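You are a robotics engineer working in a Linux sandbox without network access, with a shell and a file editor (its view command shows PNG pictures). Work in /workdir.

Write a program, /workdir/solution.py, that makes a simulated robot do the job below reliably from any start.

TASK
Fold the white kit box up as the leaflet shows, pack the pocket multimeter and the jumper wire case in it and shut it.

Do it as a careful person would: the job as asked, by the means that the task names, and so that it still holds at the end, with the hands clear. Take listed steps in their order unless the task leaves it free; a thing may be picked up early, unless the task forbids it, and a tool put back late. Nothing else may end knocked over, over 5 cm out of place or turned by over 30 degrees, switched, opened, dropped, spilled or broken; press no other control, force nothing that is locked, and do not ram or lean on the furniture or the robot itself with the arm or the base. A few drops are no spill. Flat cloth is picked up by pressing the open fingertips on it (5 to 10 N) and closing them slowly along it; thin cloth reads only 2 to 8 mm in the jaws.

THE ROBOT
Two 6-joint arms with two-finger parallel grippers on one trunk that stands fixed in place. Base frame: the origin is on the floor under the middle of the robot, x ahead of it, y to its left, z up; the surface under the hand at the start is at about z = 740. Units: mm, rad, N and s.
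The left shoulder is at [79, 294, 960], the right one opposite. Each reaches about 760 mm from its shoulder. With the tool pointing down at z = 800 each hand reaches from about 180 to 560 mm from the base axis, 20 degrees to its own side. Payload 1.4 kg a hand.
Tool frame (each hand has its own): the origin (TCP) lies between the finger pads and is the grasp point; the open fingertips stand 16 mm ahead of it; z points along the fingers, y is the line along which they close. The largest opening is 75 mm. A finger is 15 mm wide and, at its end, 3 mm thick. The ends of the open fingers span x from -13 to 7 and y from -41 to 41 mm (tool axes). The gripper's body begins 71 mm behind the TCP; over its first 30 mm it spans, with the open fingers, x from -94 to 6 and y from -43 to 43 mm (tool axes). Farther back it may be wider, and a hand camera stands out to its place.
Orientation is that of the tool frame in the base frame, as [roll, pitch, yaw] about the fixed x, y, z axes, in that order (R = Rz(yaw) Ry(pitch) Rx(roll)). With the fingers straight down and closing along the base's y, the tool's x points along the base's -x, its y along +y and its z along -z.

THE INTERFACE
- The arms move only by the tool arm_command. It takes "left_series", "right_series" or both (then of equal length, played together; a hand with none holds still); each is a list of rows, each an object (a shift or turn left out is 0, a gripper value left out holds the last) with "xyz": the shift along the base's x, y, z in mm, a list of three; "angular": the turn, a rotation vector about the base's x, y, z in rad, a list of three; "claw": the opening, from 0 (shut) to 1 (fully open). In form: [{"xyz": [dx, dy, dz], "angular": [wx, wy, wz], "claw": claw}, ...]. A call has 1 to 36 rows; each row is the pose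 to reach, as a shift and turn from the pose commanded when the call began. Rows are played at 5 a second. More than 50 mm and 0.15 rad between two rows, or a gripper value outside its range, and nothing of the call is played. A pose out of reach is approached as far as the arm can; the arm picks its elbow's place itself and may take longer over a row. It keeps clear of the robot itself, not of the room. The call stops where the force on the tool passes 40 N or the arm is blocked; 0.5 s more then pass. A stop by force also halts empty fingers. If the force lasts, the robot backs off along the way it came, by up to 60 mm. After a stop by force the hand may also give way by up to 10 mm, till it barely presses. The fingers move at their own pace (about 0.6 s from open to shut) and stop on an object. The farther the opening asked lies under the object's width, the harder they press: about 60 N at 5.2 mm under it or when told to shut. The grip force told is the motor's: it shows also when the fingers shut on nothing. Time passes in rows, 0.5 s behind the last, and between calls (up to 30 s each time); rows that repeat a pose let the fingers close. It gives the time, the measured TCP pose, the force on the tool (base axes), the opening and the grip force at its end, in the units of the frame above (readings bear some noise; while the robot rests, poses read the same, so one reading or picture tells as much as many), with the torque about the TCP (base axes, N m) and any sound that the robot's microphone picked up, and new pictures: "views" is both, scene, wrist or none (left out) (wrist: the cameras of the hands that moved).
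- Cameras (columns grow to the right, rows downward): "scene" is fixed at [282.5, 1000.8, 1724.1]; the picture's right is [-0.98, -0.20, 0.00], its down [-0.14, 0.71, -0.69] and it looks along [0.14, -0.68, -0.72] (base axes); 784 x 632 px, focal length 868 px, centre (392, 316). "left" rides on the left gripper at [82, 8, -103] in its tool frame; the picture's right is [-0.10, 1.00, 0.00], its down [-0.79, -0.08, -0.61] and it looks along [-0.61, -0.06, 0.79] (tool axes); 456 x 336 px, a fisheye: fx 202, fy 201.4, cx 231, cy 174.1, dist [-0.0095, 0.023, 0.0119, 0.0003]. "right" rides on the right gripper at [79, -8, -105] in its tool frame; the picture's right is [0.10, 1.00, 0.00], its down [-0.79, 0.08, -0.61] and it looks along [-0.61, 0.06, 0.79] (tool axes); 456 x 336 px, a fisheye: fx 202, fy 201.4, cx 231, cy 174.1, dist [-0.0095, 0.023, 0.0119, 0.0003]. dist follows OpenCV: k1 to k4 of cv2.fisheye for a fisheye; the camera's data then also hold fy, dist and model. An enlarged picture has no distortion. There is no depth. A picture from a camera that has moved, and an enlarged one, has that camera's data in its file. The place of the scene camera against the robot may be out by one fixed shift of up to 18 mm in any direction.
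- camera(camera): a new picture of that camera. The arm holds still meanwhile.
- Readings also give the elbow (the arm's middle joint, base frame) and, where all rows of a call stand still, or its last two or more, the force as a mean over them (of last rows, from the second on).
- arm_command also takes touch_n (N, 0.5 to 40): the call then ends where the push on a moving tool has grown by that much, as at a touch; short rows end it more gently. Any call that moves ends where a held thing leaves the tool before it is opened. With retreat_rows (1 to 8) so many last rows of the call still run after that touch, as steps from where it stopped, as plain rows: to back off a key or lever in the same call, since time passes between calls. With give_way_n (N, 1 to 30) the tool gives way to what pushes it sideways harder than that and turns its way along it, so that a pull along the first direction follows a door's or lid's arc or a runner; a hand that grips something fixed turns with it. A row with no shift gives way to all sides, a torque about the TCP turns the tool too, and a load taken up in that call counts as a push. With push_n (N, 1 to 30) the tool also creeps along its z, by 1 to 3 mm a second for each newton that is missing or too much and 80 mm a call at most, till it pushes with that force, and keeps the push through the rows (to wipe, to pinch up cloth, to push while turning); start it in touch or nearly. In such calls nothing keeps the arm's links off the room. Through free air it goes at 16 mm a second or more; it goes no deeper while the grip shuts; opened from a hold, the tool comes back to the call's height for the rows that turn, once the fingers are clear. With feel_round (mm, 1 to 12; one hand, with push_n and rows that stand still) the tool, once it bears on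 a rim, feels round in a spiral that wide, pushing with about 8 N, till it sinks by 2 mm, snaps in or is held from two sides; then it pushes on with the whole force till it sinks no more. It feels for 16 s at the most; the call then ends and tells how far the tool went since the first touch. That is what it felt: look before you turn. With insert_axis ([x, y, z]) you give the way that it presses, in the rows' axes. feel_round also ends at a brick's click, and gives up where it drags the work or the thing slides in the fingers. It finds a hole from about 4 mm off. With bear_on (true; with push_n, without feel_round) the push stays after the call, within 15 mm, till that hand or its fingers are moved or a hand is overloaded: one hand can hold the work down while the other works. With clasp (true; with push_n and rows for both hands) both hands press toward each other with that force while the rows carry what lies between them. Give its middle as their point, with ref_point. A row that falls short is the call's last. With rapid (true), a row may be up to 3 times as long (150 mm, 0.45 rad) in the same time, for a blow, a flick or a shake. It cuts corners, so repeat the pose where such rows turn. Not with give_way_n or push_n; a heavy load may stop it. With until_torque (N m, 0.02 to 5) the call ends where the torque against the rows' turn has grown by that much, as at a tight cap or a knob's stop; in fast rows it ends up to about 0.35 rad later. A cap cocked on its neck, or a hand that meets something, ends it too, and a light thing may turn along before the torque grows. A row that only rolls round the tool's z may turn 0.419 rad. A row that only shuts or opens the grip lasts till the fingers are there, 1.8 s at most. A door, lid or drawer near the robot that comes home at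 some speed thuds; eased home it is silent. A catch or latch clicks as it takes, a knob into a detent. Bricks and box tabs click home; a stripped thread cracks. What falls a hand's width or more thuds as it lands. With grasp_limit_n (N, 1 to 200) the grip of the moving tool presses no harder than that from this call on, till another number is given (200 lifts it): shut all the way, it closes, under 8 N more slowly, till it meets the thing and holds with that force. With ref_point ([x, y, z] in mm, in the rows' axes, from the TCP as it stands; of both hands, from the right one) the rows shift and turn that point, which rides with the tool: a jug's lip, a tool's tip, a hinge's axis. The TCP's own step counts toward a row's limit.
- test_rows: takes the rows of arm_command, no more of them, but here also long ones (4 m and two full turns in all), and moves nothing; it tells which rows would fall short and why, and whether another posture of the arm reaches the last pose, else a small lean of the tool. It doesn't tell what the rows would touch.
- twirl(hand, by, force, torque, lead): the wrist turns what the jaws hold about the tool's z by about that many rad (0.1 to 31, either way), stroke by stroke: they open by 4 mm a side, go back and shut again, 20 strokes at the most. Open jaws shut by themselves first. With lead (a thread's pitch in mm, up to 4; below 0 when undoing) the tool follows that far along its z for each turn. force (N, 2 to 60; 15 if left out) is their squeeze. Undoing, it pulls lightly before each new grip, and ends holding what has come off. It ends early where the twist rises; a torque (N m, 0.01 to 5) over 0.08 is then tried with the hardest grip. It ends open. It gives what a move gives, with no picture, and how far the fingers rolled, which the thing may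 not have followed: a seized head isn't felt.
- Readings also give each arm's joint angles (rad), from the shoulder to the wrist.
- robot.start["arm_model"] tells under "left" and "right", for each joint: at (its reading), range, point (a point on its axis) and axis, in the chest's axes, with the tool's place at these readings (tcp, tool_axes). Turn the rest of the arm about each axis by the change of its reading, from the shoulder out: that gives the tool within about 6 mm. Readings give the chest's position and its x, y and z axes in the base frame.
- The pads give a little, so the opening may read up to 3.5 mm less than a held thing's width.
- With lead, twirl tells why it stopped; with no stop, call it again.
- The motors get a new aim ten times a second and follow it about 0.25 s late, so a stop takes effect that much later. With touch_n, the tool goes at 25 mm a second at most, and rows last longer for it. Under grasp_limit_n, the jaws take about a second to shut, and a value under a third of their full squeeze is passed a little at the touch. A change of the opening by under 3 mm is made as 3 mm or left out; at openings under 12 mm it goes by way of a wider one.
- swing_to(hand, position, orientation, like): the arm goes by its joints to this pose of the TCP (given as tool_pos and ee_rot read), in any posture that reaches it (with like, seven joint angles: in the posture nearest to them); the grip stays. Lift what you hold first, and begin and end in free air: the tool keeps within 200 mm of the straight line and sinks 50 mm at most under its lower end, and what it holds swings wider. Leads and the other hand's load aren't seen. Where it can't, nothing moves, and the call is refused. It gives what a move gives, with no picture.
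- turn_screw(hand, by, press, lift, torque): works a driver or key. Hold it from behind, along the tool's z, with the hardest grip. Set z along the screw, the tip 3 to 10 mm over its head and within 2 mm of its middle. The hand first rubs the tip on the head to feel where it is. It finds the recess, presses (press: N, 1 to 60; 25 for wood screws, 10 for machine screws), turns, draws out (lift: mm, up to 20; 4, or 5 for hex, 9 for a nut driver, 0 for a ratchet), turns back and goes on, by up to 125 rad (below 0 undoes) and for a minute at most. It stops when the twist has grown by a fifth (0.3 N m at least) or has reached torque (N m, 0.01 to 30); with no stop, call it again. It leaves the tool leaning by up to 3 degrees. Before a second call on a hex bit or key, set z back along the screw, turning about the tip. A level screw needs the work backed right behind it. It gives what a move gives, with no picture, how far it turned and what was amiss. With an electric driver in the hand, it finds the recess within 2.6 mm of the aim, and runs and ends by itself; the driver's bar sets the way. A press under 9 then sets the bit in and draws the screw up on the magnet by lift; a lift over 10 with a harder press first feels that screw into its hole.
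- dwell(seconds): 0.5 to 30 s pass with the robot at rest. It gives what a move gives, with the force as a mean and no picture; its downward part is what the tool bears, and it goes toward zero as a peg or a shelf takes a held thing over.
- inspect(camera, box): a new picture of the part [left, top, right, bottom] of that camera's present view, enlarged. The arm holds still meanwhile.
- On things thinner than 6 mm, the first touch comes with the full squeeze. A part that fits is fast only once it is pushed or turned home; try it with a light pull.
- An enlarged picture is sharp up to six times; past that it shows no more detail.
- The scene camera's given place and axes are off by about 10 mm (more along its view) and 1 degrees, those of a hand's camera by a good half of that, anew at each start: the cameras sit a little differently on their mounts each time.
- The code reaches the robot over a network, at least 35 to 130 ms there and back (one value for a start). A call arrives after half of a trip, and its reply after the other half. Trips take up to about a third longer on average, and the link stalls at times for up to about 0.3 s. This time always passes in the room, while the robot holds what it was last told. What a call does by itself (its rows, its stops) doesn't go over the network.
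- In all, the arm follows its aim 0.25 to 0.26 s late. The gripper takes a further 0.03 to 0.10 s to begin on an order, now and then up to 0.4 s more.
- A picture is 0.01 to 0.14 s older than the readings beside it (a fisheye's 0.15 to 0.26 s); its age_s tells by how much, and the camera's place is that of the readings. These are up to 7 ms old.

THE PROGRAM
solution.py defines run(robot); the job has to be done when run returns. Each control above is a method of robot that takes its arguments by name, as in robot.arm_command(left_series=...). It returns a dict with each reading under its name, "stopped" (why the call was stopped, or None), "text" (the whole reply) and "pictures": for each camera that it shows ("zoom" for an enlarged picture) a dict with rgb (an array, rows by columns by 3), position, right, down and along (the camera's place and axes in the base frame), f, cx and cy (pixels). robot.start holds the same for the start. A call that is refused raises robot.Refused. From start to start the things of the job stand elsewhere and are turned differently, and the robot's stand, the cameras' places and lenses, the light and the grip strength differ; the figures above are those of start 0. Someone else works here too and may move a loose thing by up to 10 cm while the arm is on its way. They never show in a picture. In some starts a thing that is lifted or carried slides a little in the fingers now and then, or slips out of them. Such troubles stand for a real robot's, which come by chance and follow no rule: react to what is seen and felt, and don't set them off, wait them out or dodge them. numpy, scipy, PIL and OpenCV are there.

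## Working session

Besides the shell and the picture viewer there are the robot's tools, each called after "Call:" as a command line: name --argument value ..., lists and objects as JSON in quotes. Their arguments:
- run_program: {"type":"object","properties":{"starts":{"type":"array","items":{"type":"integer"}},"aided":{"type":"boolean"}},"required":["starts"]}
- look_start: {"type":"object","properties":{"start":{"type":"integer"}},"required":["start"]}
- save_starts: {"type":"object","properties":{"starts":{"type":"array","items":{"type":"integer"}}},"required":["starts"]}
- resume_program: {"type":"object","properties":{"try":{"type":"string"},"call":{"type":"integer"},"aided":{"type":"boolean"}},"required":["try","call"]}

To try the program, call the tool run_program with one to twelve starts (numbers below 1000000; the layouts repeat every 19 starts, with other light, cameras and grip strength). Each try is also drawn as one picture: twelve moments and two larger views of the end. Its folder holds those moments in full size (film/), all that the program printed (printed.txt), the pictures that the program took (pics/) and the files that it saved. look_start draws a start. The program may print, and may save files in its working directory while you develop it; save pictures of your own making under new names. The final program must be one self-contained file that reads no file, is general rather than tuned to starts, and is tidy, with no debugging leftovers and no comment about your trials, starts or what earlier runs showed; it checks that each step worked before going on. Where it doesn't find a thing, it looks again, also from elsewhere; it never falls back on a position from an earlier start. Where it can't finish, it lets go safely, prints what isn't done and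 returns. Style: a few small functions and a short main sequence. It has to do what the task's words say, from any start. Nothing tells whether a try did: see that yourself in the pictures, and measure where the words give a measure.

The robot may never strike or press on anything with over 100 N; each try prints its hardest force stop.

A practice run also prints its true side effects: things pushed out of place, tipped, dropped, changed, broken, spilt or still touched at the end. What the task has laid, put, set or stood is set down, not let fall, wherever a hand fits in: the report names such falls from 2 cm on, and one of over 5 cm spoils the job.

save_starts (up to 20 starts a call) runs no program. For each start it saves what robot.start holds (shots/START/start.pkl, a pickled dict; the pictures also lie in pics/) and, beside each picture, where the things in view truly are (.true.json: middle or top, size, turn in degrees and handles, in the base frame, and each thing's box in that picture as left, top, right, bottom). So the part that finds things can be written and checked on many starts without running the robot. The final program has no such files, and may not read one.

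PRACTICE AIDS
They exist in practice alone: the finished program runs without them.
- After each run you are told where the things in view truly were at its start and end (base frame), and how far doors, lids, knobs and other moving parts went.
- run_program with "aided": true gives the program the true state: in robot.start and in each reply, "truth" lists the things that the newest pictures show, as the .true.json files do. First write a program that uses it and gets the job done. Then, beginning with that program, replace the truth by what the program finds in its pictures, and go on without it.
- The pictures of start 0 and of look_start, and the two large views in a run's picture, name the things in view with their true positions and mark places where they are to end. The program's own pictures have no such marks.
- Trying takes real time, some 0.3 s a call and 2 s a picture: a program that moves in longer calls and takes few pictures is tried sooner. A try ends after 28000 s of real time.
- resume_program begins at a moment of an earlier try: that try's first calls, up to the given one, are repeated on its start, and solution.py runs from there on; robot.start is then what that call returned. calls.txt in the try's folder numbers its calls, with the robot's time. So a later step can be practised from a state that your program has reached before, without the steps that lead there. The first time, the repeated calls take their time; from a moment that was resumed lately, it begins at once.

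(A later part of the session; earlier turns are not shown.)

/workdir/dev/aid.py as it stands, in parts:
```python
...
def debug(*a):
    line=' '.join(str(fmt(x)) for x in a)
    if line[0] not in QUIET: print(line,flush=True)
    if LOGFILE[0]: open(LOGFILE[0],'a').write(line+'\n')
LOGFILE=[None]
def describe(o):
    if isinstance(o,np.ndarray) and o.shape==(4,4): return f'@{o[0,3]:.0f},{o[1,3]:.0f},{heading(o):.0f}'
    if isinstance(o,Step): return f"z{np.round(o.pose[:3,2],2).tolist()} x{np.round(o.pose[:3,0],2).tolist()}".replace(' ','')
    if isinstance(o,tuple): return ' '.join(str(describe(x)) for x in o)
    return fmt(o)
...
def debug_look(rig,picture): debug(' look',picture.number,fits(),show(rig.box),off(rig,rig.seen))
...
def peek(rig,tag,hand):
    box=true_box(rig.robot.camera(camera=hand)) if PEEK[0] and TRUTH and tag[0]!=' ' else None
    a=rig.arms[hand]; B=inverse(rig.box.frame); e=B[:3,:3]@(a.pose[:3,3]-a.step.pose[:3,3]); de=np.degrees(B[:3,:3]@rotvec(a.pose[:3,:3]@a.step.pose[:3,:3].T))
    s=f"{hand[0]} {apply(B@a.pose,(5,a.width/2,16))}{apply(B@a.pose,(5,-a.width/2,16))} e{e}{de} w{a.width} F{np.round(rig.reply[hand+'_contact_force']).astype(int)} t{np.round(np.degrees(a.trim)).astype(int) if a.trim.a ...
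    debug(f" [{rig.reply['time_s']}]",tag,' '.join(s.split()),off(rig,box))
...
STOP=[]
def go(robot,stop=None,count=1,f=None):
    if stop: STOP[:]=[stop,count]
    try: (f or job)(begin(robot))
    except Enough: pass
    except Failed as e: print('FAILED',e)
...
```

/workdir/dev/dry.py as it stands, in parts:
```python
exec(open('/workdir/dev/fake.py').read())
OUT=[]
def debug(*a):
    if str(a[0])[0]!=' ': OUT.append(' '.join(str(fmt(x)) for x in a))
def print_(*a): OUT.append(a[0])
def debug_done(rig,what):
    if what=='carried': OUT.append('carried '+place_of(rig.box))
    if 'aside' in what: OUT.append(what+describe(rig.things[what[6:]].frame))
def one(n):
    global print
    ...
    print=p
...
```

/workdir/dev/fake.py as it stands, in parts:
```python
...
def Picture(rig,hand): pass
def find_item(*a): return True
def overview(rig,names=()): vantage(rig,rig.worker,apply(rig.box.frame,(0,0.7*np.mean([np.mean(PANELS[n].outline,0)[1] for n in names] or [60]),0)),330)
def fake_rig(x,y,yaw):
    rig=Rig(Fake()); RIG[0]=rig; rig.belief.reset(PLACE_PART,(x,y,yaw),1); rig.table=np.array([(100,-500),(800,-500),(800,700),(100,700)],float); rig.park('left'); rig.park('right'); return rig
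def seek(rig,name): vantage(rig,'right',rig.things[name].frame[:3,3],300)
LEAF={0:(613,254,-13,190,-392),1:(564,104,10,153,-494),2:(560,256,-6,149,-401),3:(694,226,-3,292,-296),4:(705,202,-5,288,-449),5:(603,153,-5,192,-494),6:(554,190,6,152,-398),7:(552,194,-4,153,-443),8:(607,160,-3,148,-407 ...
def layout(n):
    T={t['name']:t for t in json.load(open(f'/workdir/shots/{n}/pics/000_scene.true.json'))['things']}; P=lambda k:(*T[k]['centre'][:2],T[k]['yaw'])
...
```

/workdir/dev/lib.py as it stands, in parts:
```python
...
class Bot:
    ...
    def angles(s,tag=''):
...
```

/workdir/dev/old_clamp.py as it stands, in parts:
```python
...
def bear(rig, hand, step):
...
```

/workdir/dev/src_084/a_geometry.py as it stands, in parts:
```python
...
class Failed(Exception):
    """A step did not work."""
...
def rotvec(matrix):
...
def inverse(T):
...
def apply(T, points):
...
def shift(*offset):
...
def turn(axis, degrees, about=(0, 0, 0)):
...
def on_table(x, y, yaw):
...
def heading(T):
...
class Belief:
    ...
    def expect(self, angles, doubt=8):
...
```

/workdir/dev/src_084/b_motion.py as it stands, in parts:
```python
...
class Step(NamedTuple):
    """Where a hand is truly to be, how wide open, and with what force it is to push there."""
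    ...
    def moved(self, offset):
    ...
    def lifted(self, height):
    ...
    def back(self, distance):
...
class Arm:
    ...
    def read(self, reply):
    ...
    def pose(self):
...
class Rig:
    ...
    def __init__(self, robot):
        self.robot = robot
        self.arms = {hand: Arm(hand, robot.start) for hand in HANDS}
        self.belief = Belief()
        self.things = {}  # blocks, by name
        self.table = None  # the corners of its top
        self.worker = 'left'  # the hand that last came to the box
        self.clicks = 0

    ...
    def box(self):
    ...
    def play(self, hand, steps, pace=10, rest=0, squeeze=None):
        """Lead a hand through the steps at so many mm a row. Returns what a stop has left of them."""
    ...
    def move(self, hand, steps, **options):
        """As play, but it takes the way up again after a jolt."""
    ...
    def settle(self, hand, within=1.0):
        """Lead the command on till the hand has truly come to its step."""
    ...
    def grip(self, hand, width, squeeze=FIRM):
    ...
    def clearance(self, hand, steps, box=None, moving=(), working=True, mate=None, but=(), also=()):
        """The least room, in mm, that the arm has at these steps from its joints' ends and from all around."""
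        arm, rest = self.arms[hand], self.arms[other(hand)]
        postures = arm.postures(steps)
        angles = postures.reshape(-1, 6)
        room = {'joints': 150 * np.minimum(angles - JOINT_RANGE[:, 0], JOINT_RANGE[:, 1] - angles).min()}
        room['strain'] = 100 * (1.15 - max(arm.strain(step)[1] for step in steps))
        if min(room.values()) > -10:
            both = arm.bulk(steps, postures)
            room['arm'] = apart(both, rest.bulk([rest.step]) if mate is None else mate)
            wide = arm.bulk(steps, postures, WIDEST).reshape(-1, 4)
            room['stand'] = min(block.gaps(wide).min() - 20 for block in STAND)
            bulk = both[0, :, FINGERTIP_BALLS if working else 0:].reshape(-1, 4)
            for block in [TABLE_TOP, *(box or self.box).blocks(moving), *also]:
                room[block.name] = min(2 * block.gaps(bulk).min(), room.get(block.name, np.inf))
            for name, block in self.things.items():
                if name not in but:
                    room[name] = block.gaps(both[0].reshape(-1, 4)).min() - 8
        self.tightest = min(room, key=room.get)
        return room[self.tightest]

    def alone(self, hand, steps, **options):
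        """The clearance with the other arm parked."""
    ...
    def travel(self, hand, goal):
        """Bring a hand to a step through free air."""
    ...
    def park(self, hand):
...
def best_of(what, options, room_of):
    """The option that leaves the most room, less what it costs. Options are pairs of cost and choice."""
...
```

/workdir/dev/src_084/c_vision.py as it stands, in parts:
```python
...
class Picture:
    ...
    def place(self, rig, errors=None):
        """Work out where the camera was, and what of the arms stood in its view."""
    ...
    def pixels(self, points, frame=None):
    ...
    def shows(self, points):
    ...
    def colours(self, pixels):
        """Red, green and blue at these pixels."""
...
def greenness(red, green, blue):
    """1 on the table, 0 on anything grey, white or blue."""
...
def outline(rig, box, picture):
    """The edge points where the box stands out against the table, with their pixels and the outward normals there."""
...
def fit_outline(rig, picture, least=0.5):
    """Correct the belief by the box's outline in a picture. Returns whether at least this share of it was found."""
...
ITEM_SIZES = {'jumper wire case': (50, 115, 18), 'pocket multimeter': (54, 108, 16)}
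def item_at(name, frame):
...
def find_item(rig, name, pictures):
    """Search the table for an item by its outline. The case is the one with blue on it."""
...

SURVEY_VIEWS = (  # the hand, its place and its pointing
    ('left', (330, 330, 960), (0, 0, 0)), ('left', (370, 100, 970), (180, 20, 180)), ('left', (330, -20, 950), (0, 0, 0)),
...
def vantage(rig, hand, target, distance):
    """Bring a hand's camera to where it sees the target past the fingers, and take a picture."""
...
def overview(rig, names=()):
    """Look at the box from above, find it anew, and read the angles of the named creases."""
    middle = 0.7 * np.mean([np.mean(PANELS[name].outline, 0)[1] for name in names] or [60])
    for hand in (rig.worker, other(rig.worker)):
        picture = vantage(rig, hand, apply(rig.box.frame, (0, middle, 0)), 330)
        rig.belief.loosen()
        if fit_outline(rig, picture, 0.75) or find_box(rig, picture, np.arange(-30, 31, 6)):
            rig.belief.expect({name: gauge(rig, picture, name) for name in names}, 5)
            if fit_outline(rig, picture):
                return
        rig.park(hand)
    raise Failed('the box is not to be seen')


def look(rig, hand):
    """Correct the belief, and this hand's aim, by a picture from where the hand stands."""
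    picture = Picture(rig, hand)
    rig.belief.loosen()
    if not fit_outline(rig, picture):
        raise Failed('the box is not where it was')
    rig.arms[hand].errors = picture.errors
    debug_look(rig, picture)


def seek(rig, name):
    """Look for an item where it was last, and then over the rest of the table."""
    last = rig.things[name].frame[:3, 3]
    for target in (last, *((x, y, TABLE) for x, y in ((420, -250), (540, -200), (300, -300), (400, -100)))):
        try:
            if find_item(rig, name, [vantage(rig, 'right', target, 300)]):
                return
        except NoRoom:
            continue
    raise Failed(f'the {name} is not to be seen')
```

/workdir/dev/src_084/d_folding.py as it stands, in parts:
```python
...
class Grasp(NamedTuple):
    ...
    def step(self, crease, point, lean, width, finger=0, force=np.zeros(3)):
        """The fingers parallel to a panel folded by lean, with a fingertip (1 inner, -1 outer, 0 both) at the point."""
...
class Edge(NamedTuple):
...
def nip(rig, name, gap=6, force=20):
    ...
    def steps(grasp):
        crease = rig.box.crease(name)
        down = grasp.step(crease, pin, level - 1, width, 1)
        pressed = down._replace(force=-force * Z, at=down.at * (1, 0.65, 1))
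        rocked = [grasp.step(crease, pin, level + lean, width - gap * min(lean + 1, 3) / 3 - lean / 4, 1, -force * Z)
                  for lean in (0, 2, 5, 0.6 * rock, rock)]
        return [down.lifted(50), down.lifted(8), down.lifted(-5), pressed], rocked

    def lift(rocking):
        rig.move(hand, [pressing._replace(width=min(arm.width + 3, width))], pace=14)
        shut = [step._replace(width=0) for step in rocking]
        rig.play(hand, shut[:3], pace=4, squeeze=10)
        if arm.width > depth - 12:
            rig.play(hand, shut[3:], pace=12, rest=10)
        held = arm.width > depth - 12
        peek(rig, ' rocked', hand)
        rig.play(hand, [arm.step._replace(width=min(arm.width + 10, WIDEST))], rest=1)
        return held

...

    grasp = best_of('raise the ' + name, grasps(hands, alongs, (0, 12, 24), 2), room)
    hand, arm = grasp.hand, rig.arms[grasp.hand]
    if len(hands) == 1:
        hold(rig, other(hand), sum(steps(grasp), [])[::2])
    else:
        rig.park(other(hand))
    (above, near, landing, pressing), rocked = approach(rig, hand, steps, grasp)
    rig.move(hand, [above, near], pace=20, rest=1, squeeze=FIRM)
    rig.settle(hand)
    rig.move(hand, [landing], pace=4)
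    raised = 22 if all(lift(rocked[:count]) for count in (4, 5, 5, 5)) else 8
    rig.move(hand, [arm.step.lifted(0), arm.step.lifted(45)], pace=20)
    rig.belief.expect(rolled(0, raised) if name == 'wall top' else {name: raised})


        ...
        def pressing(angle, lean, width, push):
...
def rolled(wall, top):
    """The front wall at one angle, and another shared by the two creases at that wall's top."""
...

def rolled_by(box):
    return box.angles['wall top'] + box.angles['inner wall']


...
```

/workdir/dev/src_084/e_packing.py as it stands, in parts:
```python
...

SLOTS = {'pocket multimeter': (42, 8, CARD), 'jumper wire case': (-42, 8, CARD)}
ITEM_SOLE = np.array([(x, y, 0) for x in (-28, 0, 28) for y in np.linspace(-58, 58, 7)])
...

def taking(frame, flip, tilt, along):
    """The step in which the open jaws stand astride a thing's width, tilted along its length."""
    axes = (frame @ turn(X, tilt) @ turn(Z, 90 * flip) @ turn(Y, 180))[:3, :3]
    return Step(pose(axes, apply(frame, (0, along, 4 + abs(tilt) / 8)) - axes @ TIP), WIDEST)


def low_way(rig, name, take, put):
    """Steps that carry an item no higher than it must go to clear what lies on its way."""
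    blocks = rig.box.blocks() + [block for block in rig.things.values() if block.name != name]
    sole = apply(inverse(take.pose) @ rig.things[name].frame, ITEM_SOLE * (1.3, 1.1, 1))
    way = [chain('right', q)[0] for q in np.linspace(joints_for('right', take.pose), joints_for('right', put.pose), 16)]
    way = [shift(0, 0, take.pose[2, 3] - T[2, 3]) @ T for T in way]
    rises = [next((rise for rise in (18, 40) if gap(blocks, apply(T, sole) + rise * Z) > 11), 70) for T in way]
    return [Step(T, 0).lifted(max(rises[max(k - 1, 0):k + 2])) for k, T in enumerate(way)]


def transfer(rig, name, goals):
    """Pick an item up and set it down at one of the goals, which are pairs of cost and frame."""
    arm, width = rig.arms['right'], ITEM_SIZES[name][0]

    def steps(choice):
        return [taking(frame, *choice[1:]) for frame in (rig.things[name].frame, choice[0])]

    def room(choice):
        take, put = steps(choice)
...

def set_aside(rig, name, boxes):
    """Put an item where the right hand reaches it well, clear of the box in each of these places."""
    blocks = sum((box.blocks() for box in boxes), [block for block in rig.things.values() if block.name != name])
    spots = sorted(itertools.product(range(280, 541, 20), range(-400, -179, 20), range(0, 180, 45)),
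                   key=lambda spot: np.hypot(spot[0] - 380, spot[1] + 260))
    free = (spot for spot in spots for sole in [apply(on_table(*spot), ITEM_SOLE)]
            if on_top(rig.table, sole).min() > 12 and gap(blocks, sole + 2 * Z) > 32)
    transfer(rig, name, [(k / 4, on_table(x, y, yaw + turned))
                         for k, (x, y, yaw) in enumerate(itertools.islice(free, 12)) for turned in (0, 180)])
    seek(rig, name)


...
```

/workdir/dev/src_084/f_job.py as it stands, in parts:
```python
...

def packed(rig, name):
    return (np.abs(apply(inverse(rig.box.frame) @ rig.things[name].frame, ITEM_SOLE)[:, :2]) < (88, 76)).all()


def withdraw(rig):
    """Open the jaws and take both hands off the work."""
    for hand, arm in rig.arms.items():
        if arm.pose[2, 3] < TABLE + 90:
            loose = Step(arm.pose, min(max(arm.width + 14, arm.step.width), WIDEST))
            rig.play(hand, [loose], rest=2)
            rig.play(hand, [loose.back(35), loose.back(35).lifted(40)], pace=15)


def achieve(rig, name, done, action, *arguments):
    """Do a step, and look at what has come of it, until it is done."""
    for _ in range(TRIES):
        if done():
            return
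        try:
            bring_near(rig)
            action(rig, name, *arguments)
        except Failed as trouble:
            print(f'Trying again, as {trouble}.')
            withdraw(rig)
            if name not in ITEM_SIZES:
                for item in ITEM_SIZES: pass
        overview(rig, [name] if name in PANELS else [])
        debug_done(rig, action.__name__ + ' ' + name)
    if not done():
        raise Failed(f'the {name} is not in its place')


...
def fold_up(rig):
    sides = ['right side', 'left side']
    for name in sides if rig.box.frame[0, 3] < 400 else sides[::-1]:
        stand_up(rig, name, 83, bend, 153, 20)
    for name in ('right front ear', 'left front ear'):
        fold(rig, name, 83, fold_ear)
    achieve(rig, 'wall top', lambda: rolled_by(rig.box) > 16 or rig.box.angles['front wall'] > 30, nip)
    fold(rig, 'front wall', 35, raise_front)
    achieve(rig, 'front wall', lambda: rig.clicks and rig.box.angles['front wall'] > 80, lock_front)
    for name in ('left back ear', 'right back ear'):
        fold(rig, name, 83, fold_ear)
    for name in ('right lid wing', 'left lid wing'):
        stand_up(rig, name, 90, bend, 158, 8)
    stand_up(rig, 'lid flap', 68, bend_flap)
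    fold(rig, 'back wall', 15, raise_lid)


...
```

```bash
cd /workdir && python - <<'EOF'
import re
def sub(f,a,b):
    s=open(f).read(); assert s.count(a)==1,(f,a,s.count(a)); open(f,'w').write(s.replace(a,b))
D='src/d_folding.py'
sub(D,"""        pressed = down._replace(force=-force * Z, at=down.at * (1, 0.65, 1))
""","")
sub(D,"return [down.lifted(50), down.lifted(8), down.lifted(-5), pressed], rocked","return [down.lifted(50), down.lifted(8), down.lifted(-5), down._replace(force=-force * Z)], rocked")
sub(D,"""    def lift(rocking):
        rig.move(hand, [pressing._replace(width=min(arm.width + 3, width))], pace=14)
        shut = [step._replace(width=0) for step in rocking]
        rig.play(hand, shut[:3], pace=4, squeeze=10)
""","""    def lift(rocking, share):
        \"\"\"The outer finger bears this share of the force till it has come up to the edge.\"\"\"
        between = (1, 1 - 2 * share, 1)
        rig.move(hand, [pressing._replace(width=min(arm.width + 3, width), at=pressing.at * between)], pace=14)
        shut = [step._replace(width=0) for step in rocking]
        rig.play(hand, [shut[0]._replace(at=shut[0].at * between), *shut[1:3]], pace=4, squeeze=10)
""")
sub(D,"""    rig.move(hand, [above, near], pace=20, rest=1, squeeze=FIRM)
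    rig.settle(hand)
    rig.move(hand, [landing], pace=4)
    raised = 22 if all(lift(rocked[:count]) for count in (4, 5, 5, 5)) else 8
    rig.move(hand, [arm.step.lifted(0), arm.step.lifted(45)], pace=20)
    rig.belief.expect(rolled(0, raised) if name == 'wall top' else {name: raised})
""","""    rig.move(hand, [above], pace=20, squeeze=FIRM)
    for share in (0.22, 0.35, 0.48):
        rig.move(hand, [near], pace=20, rest=1, squeeze=FIRM)
        rig.settle(hand)
        rig.move(hand, [landing], pace=4)
        raised = all(lift(rocked[:count], share) for count in (4, 5, 5, 5))
        rig.move(hand, [arm.step.lifted(0), arm.step.lifted(45 if raised else 20)], pace=20)
        if raised:
            break
        debug('nip missed', share)
    angle = 22 if raised else 8
    rig.belief.expect({name: angle / 4, 'inner wall': angle * 0.7} if name == 'wall top' else {name: angle})
""")
sub(D,"< 7:","< 9:")
sub(D,"""def rolled_by(box):
    return box.angles['wall top'] + box.angles['inner wall']
""","""def front_edge_height(box):
    return apply(box.frames['inner wall'], (0, -179, 0))[2] - TABLE
""")
J='src/f_job.py'
sub(J,"lambda: rolled_by(rig.box) > 16 or rig.box.angles['front wall'] > 30","lambda: front_edge_height(rig.box) > 13")
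V='src/c_vision.py'
sub(V,"""SURVEY_VIEWS = (""","""FACE_CELL = 1.5


def plan_view(picture, frame, size):
    \"\"\"The pattern that a picture shows in a frame's plane, so far to each side of its origin.\"\"\"
    x, y = (np.arange(-(half // FACE_CELL), half // FACE_CELL + 1) * FACE_CELL for half in size)
    points = apply(frame, np.dstack(np.meshgrid(x, y, 0, indexing='ij')))
    shades = np.log(np.dstack(picture.colours(picture.pixels(points))) + 20).astype('f4')
    shades += 3 * (shades - shades.mean(-1, keepdims=True))
    return shades - cv2.GaussianBlur(shades, (0, 0), 5)


def face_of(item, picture):
    return plan_view(picture, item.frame @ shift(0, 0, item.high[2]), np.subtract(item.high[:2], 2))


def recognise(item, face, picture, frames, reach):
    \"\"\"The item in the one of the frames, shifted by up to reach, in which its top looks most like the face; or None.\"\"\"
    best, found = 0.62, None
    for frame in frames:
        view = plan_view(picture, frame @ shift(0, 0, item.high[2]), np.add(item.high[:2], reach - 2))
        scores = cv2.matchTemplate(view, face, cv2.TM_CCOEFF_NORMED)
        if scores.max() > best:
            offset = (np.unravel_index(scores.argmax(), scores.shape) - np.array(scores.shape) // 2) * FACE_CELL
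            best, found = scores.max(), item._replace(frame=frame @ shift(*offset, 0))
    debug(' recognise', item.name, round(100 * best), found and describe(found.frame))
    return found


def spot(rig, name, picture):
    \"\"\"Find an item in a picture: in the box by its face, or on the table by its outline.\"\"\"
    frames = [rig.box.frame @ shift(0, 0, CARD) @ turn(Z, yaw) for yaw in range(0, 360, 4)]
    found = name in rig.faces and recognise(rig.things[name], rig.faces[name], picture.place(rig), frames, 90)
    if found:
        rig.things[name] = found
    return bool(found) or find_item(rig, name, [picture])


def gone(rig, name, picture):
    \"\"\"Whether a picture shows the table where an item should be.\"\"\"
    item = rig.things[name]
    points = apply(item.frame, np.mgrid[-0.7:0.7:5j, -0.85:0.85:9j, 1:2].reshape(3, -1).T * item.high)
    return (greenness(*picture.colours(picture.pixels(points)[None])) * picture.shows(points)).mean() > 0.3


SURVEY_VIEWS = (""")
sub(V,"""            if fit_outline(rig, picture):
                return
        rig.park(hand)""","""            if fit_outline(rig, picture):
                return picture
        rig.park(hand)""")
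sub(V,'''    """Look at the box from above, find it anew, and read the angles of the named creases."""''','''    """Look at the box from above, find it anew and read the angles of the named creases. Returns the picture."""''')
sub(V,"""    for target in (last, *((x, y, TABLE) for x, y in ((420, -250), (540, -200), (300, -300), (400, -100)))):
        try:
            if find_item(rig, name, [vantage(rig, 'right', target, 300)]):
                return
        except NoRoom:
            continue
""","""    places = ((420, -250), (540, -200), (300, -300), (400, -100))
    for target in (last, rig.box.frame[:3, 3], *((x, y, TABLE) for x, y in places)):
        with contextlib.suppress(NoRoom):
            if spot(rig, name, vantage(rig, 'right', target, 300)):
                return rig.astray.discard(name)
""")
sub(V,"and then over the rest of the table.","and then in the box and over the rest of the table.")
sub(V,"""    rig.arms[hand].errors = picture.errors
    debug_look(rig, picture)
""","""    rig.arms[hand].errors = picture.errors
    debug_look(rig, picture)
    for name in ITEM_SIZES:
        if gone(rig, name, picture):
            rig.astray.add(name)
            raise Failed(f'the {name} is not where it was')
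""")
sub('src/b_motion.py',"""        self.table = None""","""        self.faces = {}  # the patterns on the items' tops
        self.astray = set()  # the items that have to be looked for
        self.table = None""")
P='src/e_packing.py'
s=open(P).read()
a=s.index('def taking('); b=s.index('def low_way(')
s=s[:a]+'''def taking(frame, flip, tilt, along, cant=0):
    """The step in which the open jaws stand astride a thing's width, tilted along its length and canted across it."""
    axes = (frame @ turn(X, tilt) @ turn(Y, cant) @ turn(Z, 90 * flip) @ turn(Y, 180))[:3, :3]
    return Step(pose(axes, apply(frame, (0, along, 4 + abs(tilt) / 8 + abs(cant) / 2)) - axes @ TIP), WIDEST)


'''+s[b:]
a=s.index('def transfer('); b=s.index('def set_aside(')
s=s[:a]+'''def bear(rig, name, steps, pace):
    """Lead the held item through the steps, but stop as soon as it is lost."""
    arm = rig.arms['right']
    for _ in range(3):
        steps = rig.play('right', steps, pace=pace)
        if arm.width < ITEM_SIZES[name][0] - 8:
            rig.things[name] = item_at(name, on_table(*arm.pose[:2, 3], heading(rig.things[name].frame)))
            raise Failed(f'the {name} slipped out')
        if not steps:
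            return
    raise Failed(f'the {name} is held up')


def slid(rig, item, face):
    """How a held item has moved in the jaws since they showed this face. Both are given in the tool's frame."""
    picture = Picture(rig, 'right')
    picture.frame = rig.arms['right'].mount
    frames = [item.frame @ shift(0, 0, rise) @ turn(X, pitch) for rise in range(-16, 9, 2) for pitch in range(-30, 31, 3)]
    found = recognise(item, face, picture, frames, 30) or item
    debug(' slid', (inverse(item.frame) @ found.frame)[:3, 3], np.degrees(rotvec((inverse(item.frame) @ found.frame)[:3, :3])))
    return found.frame @ inverse(item.frame)


def pick_up(rig, name, take):
    """Grip an item. Returns it in the tool's frame, with the face that it shows to the camera there."""
    arm, item = rig.arms['right'], rig.things[name]
    rig.move('right', [take.back(70), take.back(30)], pace=20, squeeze=FIRM)
    rig.settle('right', 1.5)
    rig.move('right', [take], pace=8)
    if abs(rig.grip('right', 0, 30) - ITEM_SIZES[name][0]) > 5:
        raise Failed(f'the jaws missed the {name}')
    peek(rig, 'taken', 'right')
    arm.trim *= 0
    picture, held = Picture(rig, 'right'), item._replace(frame=inverse(take.pose) @ item.frame)
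    picture.frame = arm.mount
    return held, face_of(held, picture)


def set_down(rig, name, put):
    loose = put._replace(width=ITEM_SIZES[name][0] + 10)
    bear(rig, name, [put.lifted(12)], 15)
    rig.settle('right', 1.5)
    bear(rig, name, [put.lifted(-2)._replace(force=-2 * Z)], 4)
    peek(rig, 'down', 'right')
    rig.grip('right', loose.width)
    rig.move('right', [loose.back(70)], pace=20)


def transfer(rig, name, goals):
    """Pick an item up and set it down at one of the goals, which are pairs of cost and frame."""
    def taking_room(way):
        take = taking(rig.things[name].frame, *way)
        return rig.alone('right', [take, take.back(70)], but=[name])

    def putting_room(put):
        return rig.alone('right', [put.lifted(70), put._replace(width=ITEM_SIZES[name][0] + 10)], but=[name])

    ways = [(abs(tilt) / 4 + along / 4 + abs(cant), (flip, tilt, along * -np.sign(tilt), cant))
            for flip in (1, -1) for tilt in (0, 15, -15, 30, -30, 45, -45, 55, -55) for along in (0, 25, 38)[:3 if tilt else 1]
            for cant in (0, 6, -6, 12, -12)]
    rooms = {way: taking_room(way) for _, way in ways}
    options = [(cost + extra, (goal, way)) for cost, way in ways if rooms[way] > -2 for extra, goal in goals]
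    goal, way = best_of('carry the ' + name, options, lambda c: min(rooms[c[1]], putting_room(taking(c[0], *c[1][:3]))))
    rig.worker = 'right'
    rig.park('left')
    rig.travel('right', taking(rig.things[name].frame, *way).back(70))
    rig.astray.add(name)
    picture = Picture(rig, 'right')
    if not spot(rig, name, picture) or taking_room(way) < -2:
        raise Failed(f'the {name} is not where it was')
    rig.faces[name] = face_of(rig.things[name], picture)
    take, put = taking(rig.things[name].frame, *way), taking(goal, *way[:3])._replace(width=0)
    held, face = pick_up(rig, name, take)
    bear(rig, name, low_way(rig, name, take, put), 25)
    peek(rig, 'carried', 'right')
    level = put._replace(pose=put.pose @ inverse(slid(rig, held, face)))
    set_down(rig, name, level if putting_room(level) > 0 else put.moved(level.pose[:3, 3] - put.pose[:3, 3]))
    rig.things[name] = item_at(name, goal)
    seek(rig, name)


'''+s[b:]
s=s.replace("""for turned in (0, 180)])
    seek(rig, name)
""","""for turned in (0, 180)])
""").replace("(42, 8, CARD)","(42, 4, CARD)").replace("(-42, 8, CARD)","(-42, 4, CARD)")
open(P,'w').write(s)
sub(J,"""def packed(rig, name):
    return (np.abs(apply(inverse(rig.box.frame) @ rig.things[name].frame, ITEM_SOLE)[:, :2]) < (88, 76)).all()
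""","""def packed(rig, name):
    \"\"\"Whether an item lies in its half of the box, clear of where the lid's flap and wings come down.\"\"\"
    sole = apply(inverse(rig.box.frame) @ rig.things[name].frame, ITEM_SOLE)
    return (np.abs(sole - SLOTS[name])[:, :2] < (44, 72)).all()
""")
sub(J,"""        if arm.pose[2, 3] < TABLE + 90:
""","""        if arm.step.width == 0 and arm.width > 40:
            rig.play(hand, [Step(arm.pose, 0).lifted(TABLE + 22 - arm.pose[2, 3])], pace=8, rest=2)
        if arm.pose[2, 3] < TABLE + 90:
""")
sub(J,'"""Open the jaws and take both hands off the work."""','"""Lower a held item, open the jaws and take both hands off the work."""')
sub(J,"""            if name not in ITEM_SIZES:
                for item in ITEM_SIZES: pass
        overview(rig, [name] if name in PANELS else [])
""","""        picture = overview(rig, [name] if name in PANELS else [])
        for item in ITEM_SIZES:
            if item in rig.astray or gone(rig, item, picture):
                seek(rig, item)
""")
sub('dev/fake.py',"def find_item(*a): return True","""def find_item(*a): return True
def spot(*a): return True
def gone(*a): return False
def face_of(*a): return None
def slid(*a): return np.eye(4)
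class Picture:
    def __init__(s,*a): pass""")
sub('dev/fake.py',"def seek(rig,name): vantage(rig,'right',rig.things[name].frame[:3,3],300)\n","")
EOF
grep -n "debug_plan" -A3 dev/aid.py; time OMP_NUM_THREADS=1 python dev/dry.py "[4,9,15,3]"
```

```text
112:def debug_plan(what,choice,room_of):
113-    if choice is not None:
114-        r=room_of(choice); debug('plan' if r<3 else ' plan',what,describe(choice),r,RIG[0].tightest)
4 (19s): carried 397,55,-10.0; plan bend the right side left -40 35 -1 -2.1 strain; Trying again, as no room to bend the right side.; FAILED the right side is not in its place
9 (27s): carried 382,55,-2.0
15 (29s): carried 382,55,-2.0
3 (22s): aside jumper wire case@500,-220,135; aside pocket multimeter@360,-220,0; carried 402,55,-10.0; plan bend the right side right 40 -25 1 -10.3 strain; Trying again, as no room to bend the right side.; FAILED the right side is not in its place
real	0m49.460s
user	1m37.078s
sys	0m0.061s
```

```bash
cd /workdir && sed -i "s/room\['strain'\] = 100 \* (1.15 - max(arm.strain(step)\[1\] for step in steps))/room['strain'] = np.interp(max(arm.strain(step)[1] for step in steps), (0.9, 1.1, 1.45, 2), (25, 6, 0, -30))/" src/b_motion.py && grep -n "'strain'" src/b_motion.py && time OMP_NUM_THREADS=1 python dev/dry.py "[*range(10)]"
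```

```text
187:        room['strain'] = np.interp(max(arm.strain(step)[1] for step in steps), (0.9, 1.1, 1.45, 2), (25, 6, 0, -30))
0 (30s): aside jumper wire case@380,-260,-45; aside pocket multimeter@280,-220,-45; carried 382,55,-2.0
1 (31s): carried 377,55,0.0
2 (30s): aside jumper wire case@380,-260,0; carried 382,55,-2.0
3 (30s): aside jumper wire case@500,-220,135; aside pocket multimeter@360,-220,0; carried 402,55,-10.0; carried 382,55,-2.0
4 (28s): carried 397,55,-10.0; carried 382,55,-2.0
5 (29s): aside jumper wire case@340,-260,-45; carried 382,55,-2.0
6 (30s): aside jumper wire case@380,-260,0; carried 382,55,-2.0
7 (30s): carried 382,55,-2.0
8 (32s): aside jumper wire case@380,-260,0; aside pocket multimeter@280,-260,0; carried 382,55,-2.0
9 (28s): carried 382,55,-2.0
real	2m29.267s
user	4m54.561s
sys	0m0.087s
```

```bash
cd /workdir && python - <<'EOF'
s=open('dev/aid.py').read()
s=s.replace("    if line[0] not in QUIET: print(line,flush=True)","    if line[0] not in QUIET and not BATCH[0]: print(line,flush=True)")
s=s.replace("LOGFILE=[None]\n","LOGFILE=[None]; BATCH=[False]\n_print=print\ndef print(*a,**k):\n    if LOGFILE[0] and not k: open(LOGFILE[0],'a').write('PRINT '+' '.join(map(str,a))+'\\n')\n    _print(*a,**k)\n")
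s=s.replace("def go(robot,stop=None,count=1,f=None):\n","def go(robot,stop=None,count=1,f=None,batch=False):\n    BATCH[0]=batch\n")
open('dev/aid.py','w').write(s)
EOF
cat > solution.py <<'EOF'
exec(open('/workdir/dev/aid.py').read())
def run(robot):
    go(robot,batch=True)
EOF
```

```text
(no output)
```

Call:
run_program --starts '[0,1,3,4]' --aided true

```text
start 0: the program ran to its end; ended at 1118 s after 572 calls; force stops 2, the hardest at 40 N; side effects: none; picture: runs/085_start0/film.png
truly, at the start (base frame, mm): white kit box middle [355.0, 145.0, 741.0], turned 22.0 degrees; pocket multimeter middle [308.0, -149.0, 751.0], turned 38.0 degrees; white kit box inside top [354.0, 147.0, 743.0], turned 22.0 degrees; jumper wire case middle [461.0, -93.0, 749.0], turned -78.0 degrees; white kit box back wall middle [315.0, 243.0, 741.0], turned to -0.0 degrees (shut 90.0, open 0.0); white kit box left front ear middle [284.0, 0.0, 741.0], turned to -0.0 degrees (shut 90.0, open 0.0); white kit box right side middle [466.0, 191.0, 741.0], turned to 0.0 degrees (shut 90.0, open 0.0); white kit box right back ear middle [426.0, 288.0, 741.0], turned to 0.0 degrees (shut 90.0, open 0.0); white kit box left side middle [243.0, 100.0, 741.0], turned to 0.0 degrees (shut 90.0, open 0.0); white kit box inner wall middle [415.0, -1.0, 741.0], turned to 0.0 degrees (shut 90.0, open 0.0); white kit box left back ear middle [204.0, 197.0, 741.0], turned to 0.0 degrees (shut 90.0, open 0.0); white kit box front wall middle [395.0, 48.0, 741.0], turned to -0.0 degrees (shut 90.0, open 0.0); white kit box wall top middle [405.0, 23.0, 741.0], turned to -0.0 degrees (shut 90.0, open 0.0); white kit box lid middle [277.0, 335.0, 741.0], turned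 to -0.0 degrees (shut 90.0, open 0.0); white kit box right front ear middle [506.0, 92.0, 741.0], turned to -0.0 degrees (shut 90.0, open 0.0); white kit box right lid wing middle [377.0, 380.0, 741.0], turned to 0.0 degrees (shut 90.0, open 0.0)
truly, at the end (base frame, mm): white kit box middle [381.0, 58.0, 742.0], turned -3.0 degrees; pocket multimeter middle [282.0, -221.0, 751.0], turned -45.0 degrees; white kit box inside top [381.0, 60.0, 743.0], turned -3.0 degrees; jumper wire case middle [385.0, -260.0, 749.0], turned -44.0 degrees; white kit box back wall middle [386.0, 163.0, 742.0], turned to -0.0 degrees (shut 90.0, open 0.0); white kit box left back ear middle [272.0, 162.0, 765.0], turned to -42.3 degrees (shut 90.0, open 0.0); white kit box right back ear middle [498.0, 153.0, 764.0], turned to -31.6 degrees (shut 90.0, open 0.0); white kit box left side middle [285.0, 63.0, 765.0], turned to 90.9 degrees (shut 90.0, open 0.0); white kit box right side middle [479.0, 53.0, 765.0], turned to 85.6 degrees (shut 90.0, open 0.0); white kit box lid middle [391.0, 263.0, 741.0], turned to 0.0 degrees (shut 90.0, open 0.0); white kit box left lid wing middle [281.0, 272.0, 742.0], turned to 0.1 degrees (shut 90.0, open 0.0); white kit box inner wall middle [375.0, -64.0, 774.0], turned to -1.5 degrees (shut 90.0, open 0.0); white kit box right lid wing middle [501.0, 261.0, 742.0], turned to 0.3 degrees (shut 90.0, open 0.0); white kit box right front ear middle [446.0, -24.0, 767.0], turned to 87.6 degrees (shut 90.0, open 0.0); white kit box left front ear middle [308.0, -27.0, 765.0], turned to 68.9 degrees (shut 90.0, open 0.0); white kit box front wall middle [376.0, -47.0, 743.0], turned to 3.4 degrees (shut 90.0, open 0.0)
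truly, parts that move: white kit box back wall turns from 90 (shut) to 0 (open) degrees: -0 at the start, -2.3 to 2.8 on the way, -0 at the end; white kit box left front ear turns from 90 (shut) to 0 (open) degrees: -0 at the start, -77.1 to 148.6 on the way, 68.9 at the end; white kit box right side turns from 90 (shut) to 0 (open) degrees: 0 at the start, 0 to 158.8 on the way, 85.6 at the end; white kit box right back ear turns from 90 (shut) to 0 (open) degrees: 0 at the start, -63.1 to 0.1 on the way, -31.6 at the end; white kit box left side turns from 90 (shut) to 0 (open) degrees: 0 at the start, 0 to 160.4 on the way, 90.9 at the end; white kit box inner wall turns from 90 (shut) to 0 (open) degrees: 0 at the start, -36.5 to 134.1 on the way, -1.5 at the end; white kit box left back ear turns from 90 (shut) to 0 (open) degrees: 0 at the start, -77.1 to 0.2 on the way, -42.3 at the end; white kit box front wall turns from 90 (shut) to 0 (open) degrees: -0 at the start, -13.4 to 90.7 on the way, 3.4 at the end
Trying again, as the inner wall did not come down.
Trying again, as the inner wall did not come down.
Trying again, as the inner wall did not come down.
Trying again, as the inner wall did not come down.
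FAILED the front wall is not in its place

start 1: the program ran to its end; ended at 1255 s after 604 calls; force stops 0; side effects: kit box is still touched; picture: runs/085_start1/film.png
truly, at the start (base frame, mm): white kit box middle [266.0, 37.0, 741.0], turned -2.0 degrees; pocket multimeter middle [323.0, -246.0, 751.0], turned -104.0 degrees; white kit box inside top [266.0, 39.0, 743.0], turned -2.0 degrees; jumper wire case middle [484.0, -216.0, 749.0], turned -145.0 degrees; white kit box back wall middle [270.0, 143.0, 741.0], turned to -0.0 degrees (shut 90.0, open 0.0); white kit box right back ear middle [390.0, 137.0, 741.0], turned to 0.0 degrees (shut 90.0, open 0.0); white kit box right side middle [386.0, 33.0, 741.0], turned to 0.0 degrees (shut 90.0, open 0.0); white kit box lid middle [274.0, 242.0, 741.0], turned to 0.0 degrees (shut 90.0, open 0.0); white kit box right lid wing middle [384.0, 241.0, 741.0], turned to 0.0 degrees (shut 90.0, open 0.0); white kit box front wall middle [262.0, -68.0, 741.0], turned to -0.0 degrees (shut 90.0, open 0.0); white kit box right front ear middle [381.0, -75.0, 741.0], turned to -0.0 degrees (shut 90.0, open 0.0); white kit box left back ear middle [150.0, 147.0, 741.0], turned to 0.0 degrees (shut 90.0, open 0.0); white kit box left side middle [146.0, 42.0, 741.0], turned to 0.0 degrees (shut 90.0, open 0.0); white kit box wall top middle [261.0, -95.0, 741.0], turned to -0.0 degrees (shut 90.0, open 0.0); white kit box inner wall middle [260.0, -121.0, 741.0], turned to 0.0 degrees (shut 90.0, open 0.0); white kit box left lid wing middle [164.0, 250.0, 741.0], turned to 0.0 degrees (shut 90.0, open 0.0)
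truly, at the end (base frame, mm): white kit box middle [376.0, 60.0, 741.0], turned 2.0 degrees; pocket multimeter middle [323.0, -246.0, 751.0], turned -104.0 degrees; white kit box inside top [376.0, 62.0, 743.0], turned 2.0 degrees; jumper wire case middle [441.0, -301.0, 749.0], turned -46.0 degrees; white kit box left back ear middle [304.0, 137.0, 764.0], turned to 87.0 degrees (shut 90.0, open 0.0); white kit box left side middle [280.0, 57.0, 765.0], turned to 91.5 degrees (shut 90.0, open 0.0); white kit box back wall middle [372.0, 165.0, 742.0], turned to 0.2 degrees (shut 90.0, open 0.0); white kit box inner wall middle [379.0, -14.0, 767.0], turned to 99.1 degrees (shut 90.0, open 0.0); white kit box right back ear middle [443.0, 142.0, 765.0], turned to 86.7 degrees (shut 90.0, open 0.0); white kit box front wall middle [379.0, -22.0, 765.0], turned to 89.5 degrees (shut 90.0, open 0.0); white kit box wall top middle [379.0, -18.0, 789.0], turned to 79.9 degrees (shut 90.0, open 0.0); white kit box right side middle [473.0, 64.0, 765.0], turned to 90.2 degrees (shut 90.0, open 0.0); white kit box lid middle [369.0, 265.0, 742.0], turned to -0.2 degrees (shut 90.0, open 0.0); white kit box left lid wing middle [259.0, 265.0, 742.0], turned to 0.1 degrees (shut 90.0, open 0.0); white kit box right lid wing middle [463.0, 272.0, 759.0], turned to 83.2 degrees (shut 90.0, open 0.0); white kit box lid flap middle [366.0, 361.0, 742.0], turned to 0.1 degrees (shut 90.0, open 0.0)
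truly, parts that move: white kit box back wall turns from 90 (shut) to 0 (open) degrees: -0 at the start, -0.7 to 3.2 on the way, 0.2 at the end; white kit box right back ear turns from 90 (shut) to 0 (open) degrees: 0 at the start, -49.8 to 148.9 on the way, 86.7 at the end; white kit box right side turns from 90 (shut) to 0 (open) degrees: 0 at the start, 0 to 154.5 on the way, 90.2 at the end; white kit box lid turns from 90 (shut) to 0 (open) degrees: 0 at the start, -0.9 to 0.1 on the way, -0.2 at the end; white kit box right lid wing turns from 90 (shut) to 0 (open) degrees: 0 at the start, 0 to 172 on the way, 83.2 at the end; white kit box front wall turns from 90 (shut) to 0 (open) degrees: -0 at the start, -0.3 to 90.6 on the way, 89.5 at the end; white kit box right front ear turns from 90 (shut) to 0 (open) degrees: -0 at the start, -49.4 to 148.9 on the way, 89.6 at the end; white kit box left back ear turns from 90 (shut) to 0 (open) degrees: 0 at the start, -78.6 to 148.2 on the way, 87 at the end
FAILED the right lid wing is not in its place

start 3: the program ran to its end; ended at 402 s after 188 calls; force stops 0; side effects: none; picture: runs/085_start3/film.png
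truly, at the start (base frame, mm): white kit box middle [498.0, 268.0, 741.0], turned -15.0 degrees; pocket multimeter middle [415.0, -128.0, 751.0], turned -148.0 degrees; white kit box inside top [498.0, 270.0, 743.0], turned -15.0 degrees; jumper wire case middle [549.0, -12.0, 749.0], turned 157.0 degrees; white kit box left side middle [382.0, 299.0, 741.0], turned to 0.0 degrees (shut 90.0, open 0.0); white kit box left back ear middle [409.0, 400.0, 741.0], turned to 0.0 degrees (shut 90.0, open 0.0); white kit box left front ear middle [355.0, 195.0, 741.0], turned to -0.0 degrees (shut 90.0, open 0.0); white kit box back wall middle [525.0, 370.0, 741.0], turned to -0.0 degrees (shut 90.0, open 0.0); white kit box front wall middle [471.0, 166.0, 741.0], turned to -0.0 degrees (shut 90.0, open 0.0); white kit box left lid wing middle [444.0, 498.0, 741.0], turned to 0.0 degrees (shut 90.0, open 0.0); white kit box wall top middle [464.0, 140.0, 741.0], turned to -0.0 degrees (shut 90.0, open 0.0); white kit box inner wall middle [458.0, 115.0, 741.0], turned to 0.0 degrees (shut 90.0, open 0.0); white kit box lid middle [550.0, 467.0, 741.0], turned to 0.0 degrees (shut 90.0, open 0.0); white kit box right side middle [614.0, 238.0, 741.0], turned to 0.0 degrees (shut 90.0, open 0.0); white kit box right back ear middle [641.0, 339.0, 741.0], turned to 0.0 degrees (shut 90.0, open 0.0); white kit box right front ear middle [587.0, 134.0, 741.0], turned to -0.0 degrees (shut 90.0, open 0.0)
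truly, at the end (base frame, mm): white kit box middle [500.0, 270.0, 742.0], turned -16.0 degrees; pocket multimeter middle [415.0, -128.0, 751.0], turned -148.0 degrees; white kit box inside top [501.0, 271.0, 743.0], turned -16.0 degrees; jumper wire case middle [549.0, -12.0, 749.0], turned 157.0 degrees; white kit box inner wall middle [456.0, 117.0, 742.0], turned to 0.4 degrees (shut 90.0, open 0.0); white kit box right front ear middle [586.0, 133.0, 742.0], turned to 0.2 degrees (shut 90.0, open 0.0); white kit box wall top middle [464.0, 143.0, 742.0], turned to -0.3 degrees (shut 90.0, open 0.0); white kit box front wall middle [471.0, 169.0, 742.0], turned to -0.1 degrees (shut 90.0, open 0.0); white kit box left front ear middle [373.0, 194.0, 765.0], turned to -1.3 degrees (shut 90.0, open 0.0); white kit box left back ear middle [432.0, 398.0, 765.0], turned to -1.3 degrees (shut 90.0, open 0.0); white kit box left lid wing middle [452.0, 500.0, 742.0], turned to 0.4 degrees (shut 90.0, open 0.0); white kit box left side middle [403.0, 298.0, 765.0], turned to 80.1 degrees (shut 90.0, open 0.0); white kit box right side middle [616.0, 236.0, 742.0], turned to 0.1 degrees (shut 90.0, open 0.0); white kit box back wall middle [529.0, 371.0, 742.0], turned to -0.1 degrees (shut 90.0, open 0.0); leaflet middle [794.0, 221.0, 873.0], turned -94.0 degrees; white kit box lid middle [557.0, 467.0, 741.0], turned to 0.1 degrees (shut 90.0, open 0.0)
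truly, parts that move: white kit box left side turns from 90 (shut) to 0 (open) degrees: 0 at the start, 0 to 136.9 on the way, 80.1 at the end; white kit box left back ear turns from 90 (shut) to 0 (open) degrees: 0 at the start, -5.8 to 0.3 on the way, -1.3 at the end; white kit box left front ear turns from 90 (shut) to 0 (open) degrees: -0 at the start, -5.6 to 0.3 on the way, -1.3 at the end; white kit box back wall turns from 90 (shut) to 0 (open) degrees: -0 at the start, -0.5 to 0.7 on the way, -0.1 at the end; white kit box front wall turns from 90 (shut) to 0 (open) degrees: -0 at the start, -0.2 to 0.6 on the way, -0.1 at the end; white kit box left lid wing turns from 90 (shut) to 0 (open) degrees: 0 at the start, 0 to 0.4 on the way, 0.4 at the end; white kit box wall top turns from 90 (shut) to 0 (open) degrees: -0 at the start, -0.3 to 0.1 on the way, -0.3 at the end; white kit box inner wall turns from 90 (shut) to 0 (open) degrees: 0 at the start, 0 to 0.4 on the way, 0.4 at the end
Trying again, as the jumper wire case is not where it was.
FAILED no room to look

start 4: the program ran to its end; ended at 355 s after 210 calls; force stops 0; side effects: none; picture: runs/085_start4/film.png
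truly, at the start (base frame, mm): white kit box middle [493.0, 102.0, 741.0], turned 22.0 degrees; pocket multimeter middle [454.0, -315.0, 751.0], turned 154.0 degrees; white kit box inside top [492.0, 103.0, 743.0], turned 22.0 degrees; jumper wire case middle [720.0, -138.0, 749.0], turned 144.0 degrees; white kit box lid flap middle [381.0, 381.0, 741.0], turned to 0.0 degrees (shut 90.0, open 0.0); white kit box lid middle [417.0, 292.0, 741.0], turned to 0.0 degrees (shut 90.0, open 0.0); white kit box right lid wing middle [518.0, 336.0, 741.0], turned to 0.0 degrees (shut 90.0, open 0.0); white kit box left lid wing middle [313.0, 255.0, 741.0], turned to 0.0 degrees (shut 90.0, open 0.0); white kit box back wall middle [454.0, 200.0, 741.0], turned to -0.0 degrees (shut 90.0, open 0.0); white kit box right back ear middle [565.0, 243.0, 741.0], turned to 0.0 degrees (shut 90.0, open 0.0); white kit box left back ear middle [342.0, 155.0, 741.0], turned to 0.0 degrees (shut 90.0, open 0.0)
truly, at the end (base frame, mm): white kit box middle [460.0, 79.0, 741.0], turned 19.0 degrees; pocket multimeter middle [454.0, -315.0, 751.0], turned 154.0 degrees; white kit box inside top [460.0, 80.0, 743.0], turned 19.0 degrees; jumper wire case middle [720.0, -138.0, 749.0], turned 144.0 degrees; white kit box back wall middle [427.0, 178.0, 742.0], turned to 0.1 degrees (shut 90.0, open 0.0); white kit box right side middle [574.0, 117.0, 742.0], turned to 0.1 degrees (shut 90.0, open 0.0); white kit box right back ear middle [541.0, 216.0, 742.0], turned to 0.2 degrees (shut 90.0, open 0.0); white kit box left side middle [347.0, 40.0, 742.0], turned to 0.1 degrees (shut 90.0, open 0.0); white kit box left back ear middle [313.0, 139.0, 742.0], turned to 0.4 degrees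 (shut 90.0, open 0.0); white kit box lid middle [395.0, 273.0, 742.0], turned to -0.1 degrees (shut 90.0, open 0.0); white kit box front wall middle [494.0, -21.0, 742.0], turned to 0.1 degrees (shut 90.0, open 0.0); white kit box wall top middle [503.0, -47.0, 742.0], turned to -0.0 degrees (shut 90.0, open 0.0); white kit box right lid wing middle [498.0, 311.0, 742.0], turned to -0.0 degrees (shut 90.0, open 0.0); white kit box left lid wing middle [290.0, 241.0, 742.0], turned to 0.0 degrees (shut 90.0, open 0.0); white kit box right front ear middle [609.0, 15.0, 742.0], turned to 0.2 degrees (shut 90.0, open 0.0); white kit box left front ear middle [381.0, -62.0, 742.0], turned to 0.4 degrees (shut 90.0, open 0.0)
truly, parts that move: white kit box lid flap turns from 90 (shut) to 0 (open) degrees: 0 at the start, 0 to 0 on the way, 0 at the end; white kit box lid turns from 90 (shut) to 0 (open) degrees: 0 at the start, -0.1 to 0 on the way, -0.1 at the end; white kit box right lid wing turns from 90 (shut) to 0 (open) degrees: 0 at the start, 0 to 0 on the way, -0 at the end; white kit box left lid wing turns from 90 (shut) to 0 (open) degrees: 0 at the start, 0 to 0 on the way, 0 at the end; white kit box back wall turns from 90 (shut) to 0 (open) degrees: -0 at the start, -0 to 0.1 on the way, 0.1 at the end; white kit box right back ear turns from 90 (shut) to 0 (open) degrees: 0 at the start, 0 to 0.3 on the way, 0.2 at the end; white kit box left back ear turns from 90 (shut) to 0 (open) degrees: 0 at the start, 0 to 0.4 on the way, 0.4 at the end; white kit box left side turns from 90 (shut) to 0 (open) degrees: 0 at the start, -0.2 to 6.6 on the way, 0.1 at the end
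FAILED the left side is not in its place
```

```bash
cd /workdir && for d in runs/085*; do echo $d; ls -l --time-style=full-iso $d/shot001.pkl $d/log.txt $d/film.png $d/calls.txt| awk '{print $7,$9}' | tr '\n' ' '; echo; done; ls -lt --time-style=full-iso dev/states | awk '{print substr($7,1,8),$9}' | head -70 | cut -c1-18 | tr '\n' ';'
```

```text
runs/085_start0
00:00:00.000000000 runs/085_start0/calls.txt 00:00:00.000000000 runs/085_start0/film.png 12:50:22.016001773 runs/085_start0/log.txt 12:10:53.214793159 runs/085_start0/shot001.pkl 
runs/085_start1
00:00:00.000000000 runs/085_start1/calls.txt 00:00:00.000000000 runs/085_start1/film.png 12:56:16.020289009 runs/085_start1/log.txt 12:10:48.713179651 runs/085_start1/shot001.pkl 
runs/085_start3
00:00:00.000000000 runs/085_start3/calls.txt 00:00:00.000000000 runs/085_start3/film.png 12:23:52.476293298 runs/085_start3/log.txt 12:10:51.278109013 runs/085_start3/shot001.pkl 
runs/085_start4
00:00:00.000000000 runs/085_start4/calls.txt 00:00:00.000000000 runs/085_start4/film.png 12:20:43.177832691 runs/085_start4/log.txt 12:10:43.517556169 runs/085_start4/shot001.pkl 
 ;12:56:16 1255.2_37;12:55:12 1214.4_37;12:53:53 1174.8_37;12:52:10 1134.3_37;12:50:22 1117.8_38;12:50:16 1095.0_37;12:48:55 1081.1_38;12:48:07 1034.5_37;12:47:36 1044.0_38;12:47:22 998.2_364;12:46:29 1004.7_38;12:45:52 979.0_394;12:45:26 942.7_368;12:44:36 943.5_341;12:42:52 882.0_366;12:40:37 832.0_327;12:40:34 858.4_395;12:38:43 819.0_395;12:37:44 765.9_365;12:36:22 751.0_396;12:36:09 724.4_365;12:33:58 682.8_396;12:33:30 656.0_365;12:31:56 639.0_396;12:30:45 588.1_365;12:29:44 584.4_396;12:28:38 545.3_366;12:27:49 531.9_387;12:27:07 507.6_366;12:26:04 471.8_381;12:25:36 459.4_295;12:23:45 410.3_385;12:23:19 383.4_491;12:23:10 392.6_378;12:22:19 366.0_300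;12:20:43 354.5_446;12:20:35 314.9_249;12:20:33 319.3_487;12:20:08 304.7_390;12:19:26 277.5_301;12:19:05 296.8_453;12:18:46 263.1_256;12:18:32 252.2_483;12:18:29 243.6_301;12:17:35 238.9_461;12:17:26 203.3_357;12:17:11 208.6_259;12:15:57 181.4_466;12:15:27 149.0_360;12:15:16 154.3_262;12:14:46 132.0_490;12:14:16 126.3_471;12:12:25 48.1_302.;12:12:22 49.1_301.;12:12:20 49.2_302.;12:12:09 50.4_302.;11:55:53 1336.8_39;11:53:56 1274.7_30;11:53:08 1247.3_30;11:52:01 1209.5_38;11:50:54 1173.4_39;11:49:29 1129.3_39;11:47:30 1073.0_37;11:45:58 1025.1_37;11:44:33 971.0_378;11:44:06 947.6_377;11:43:25 924.7_382;11:42:15 882.2_388;11:40:28 825.0_382;
```

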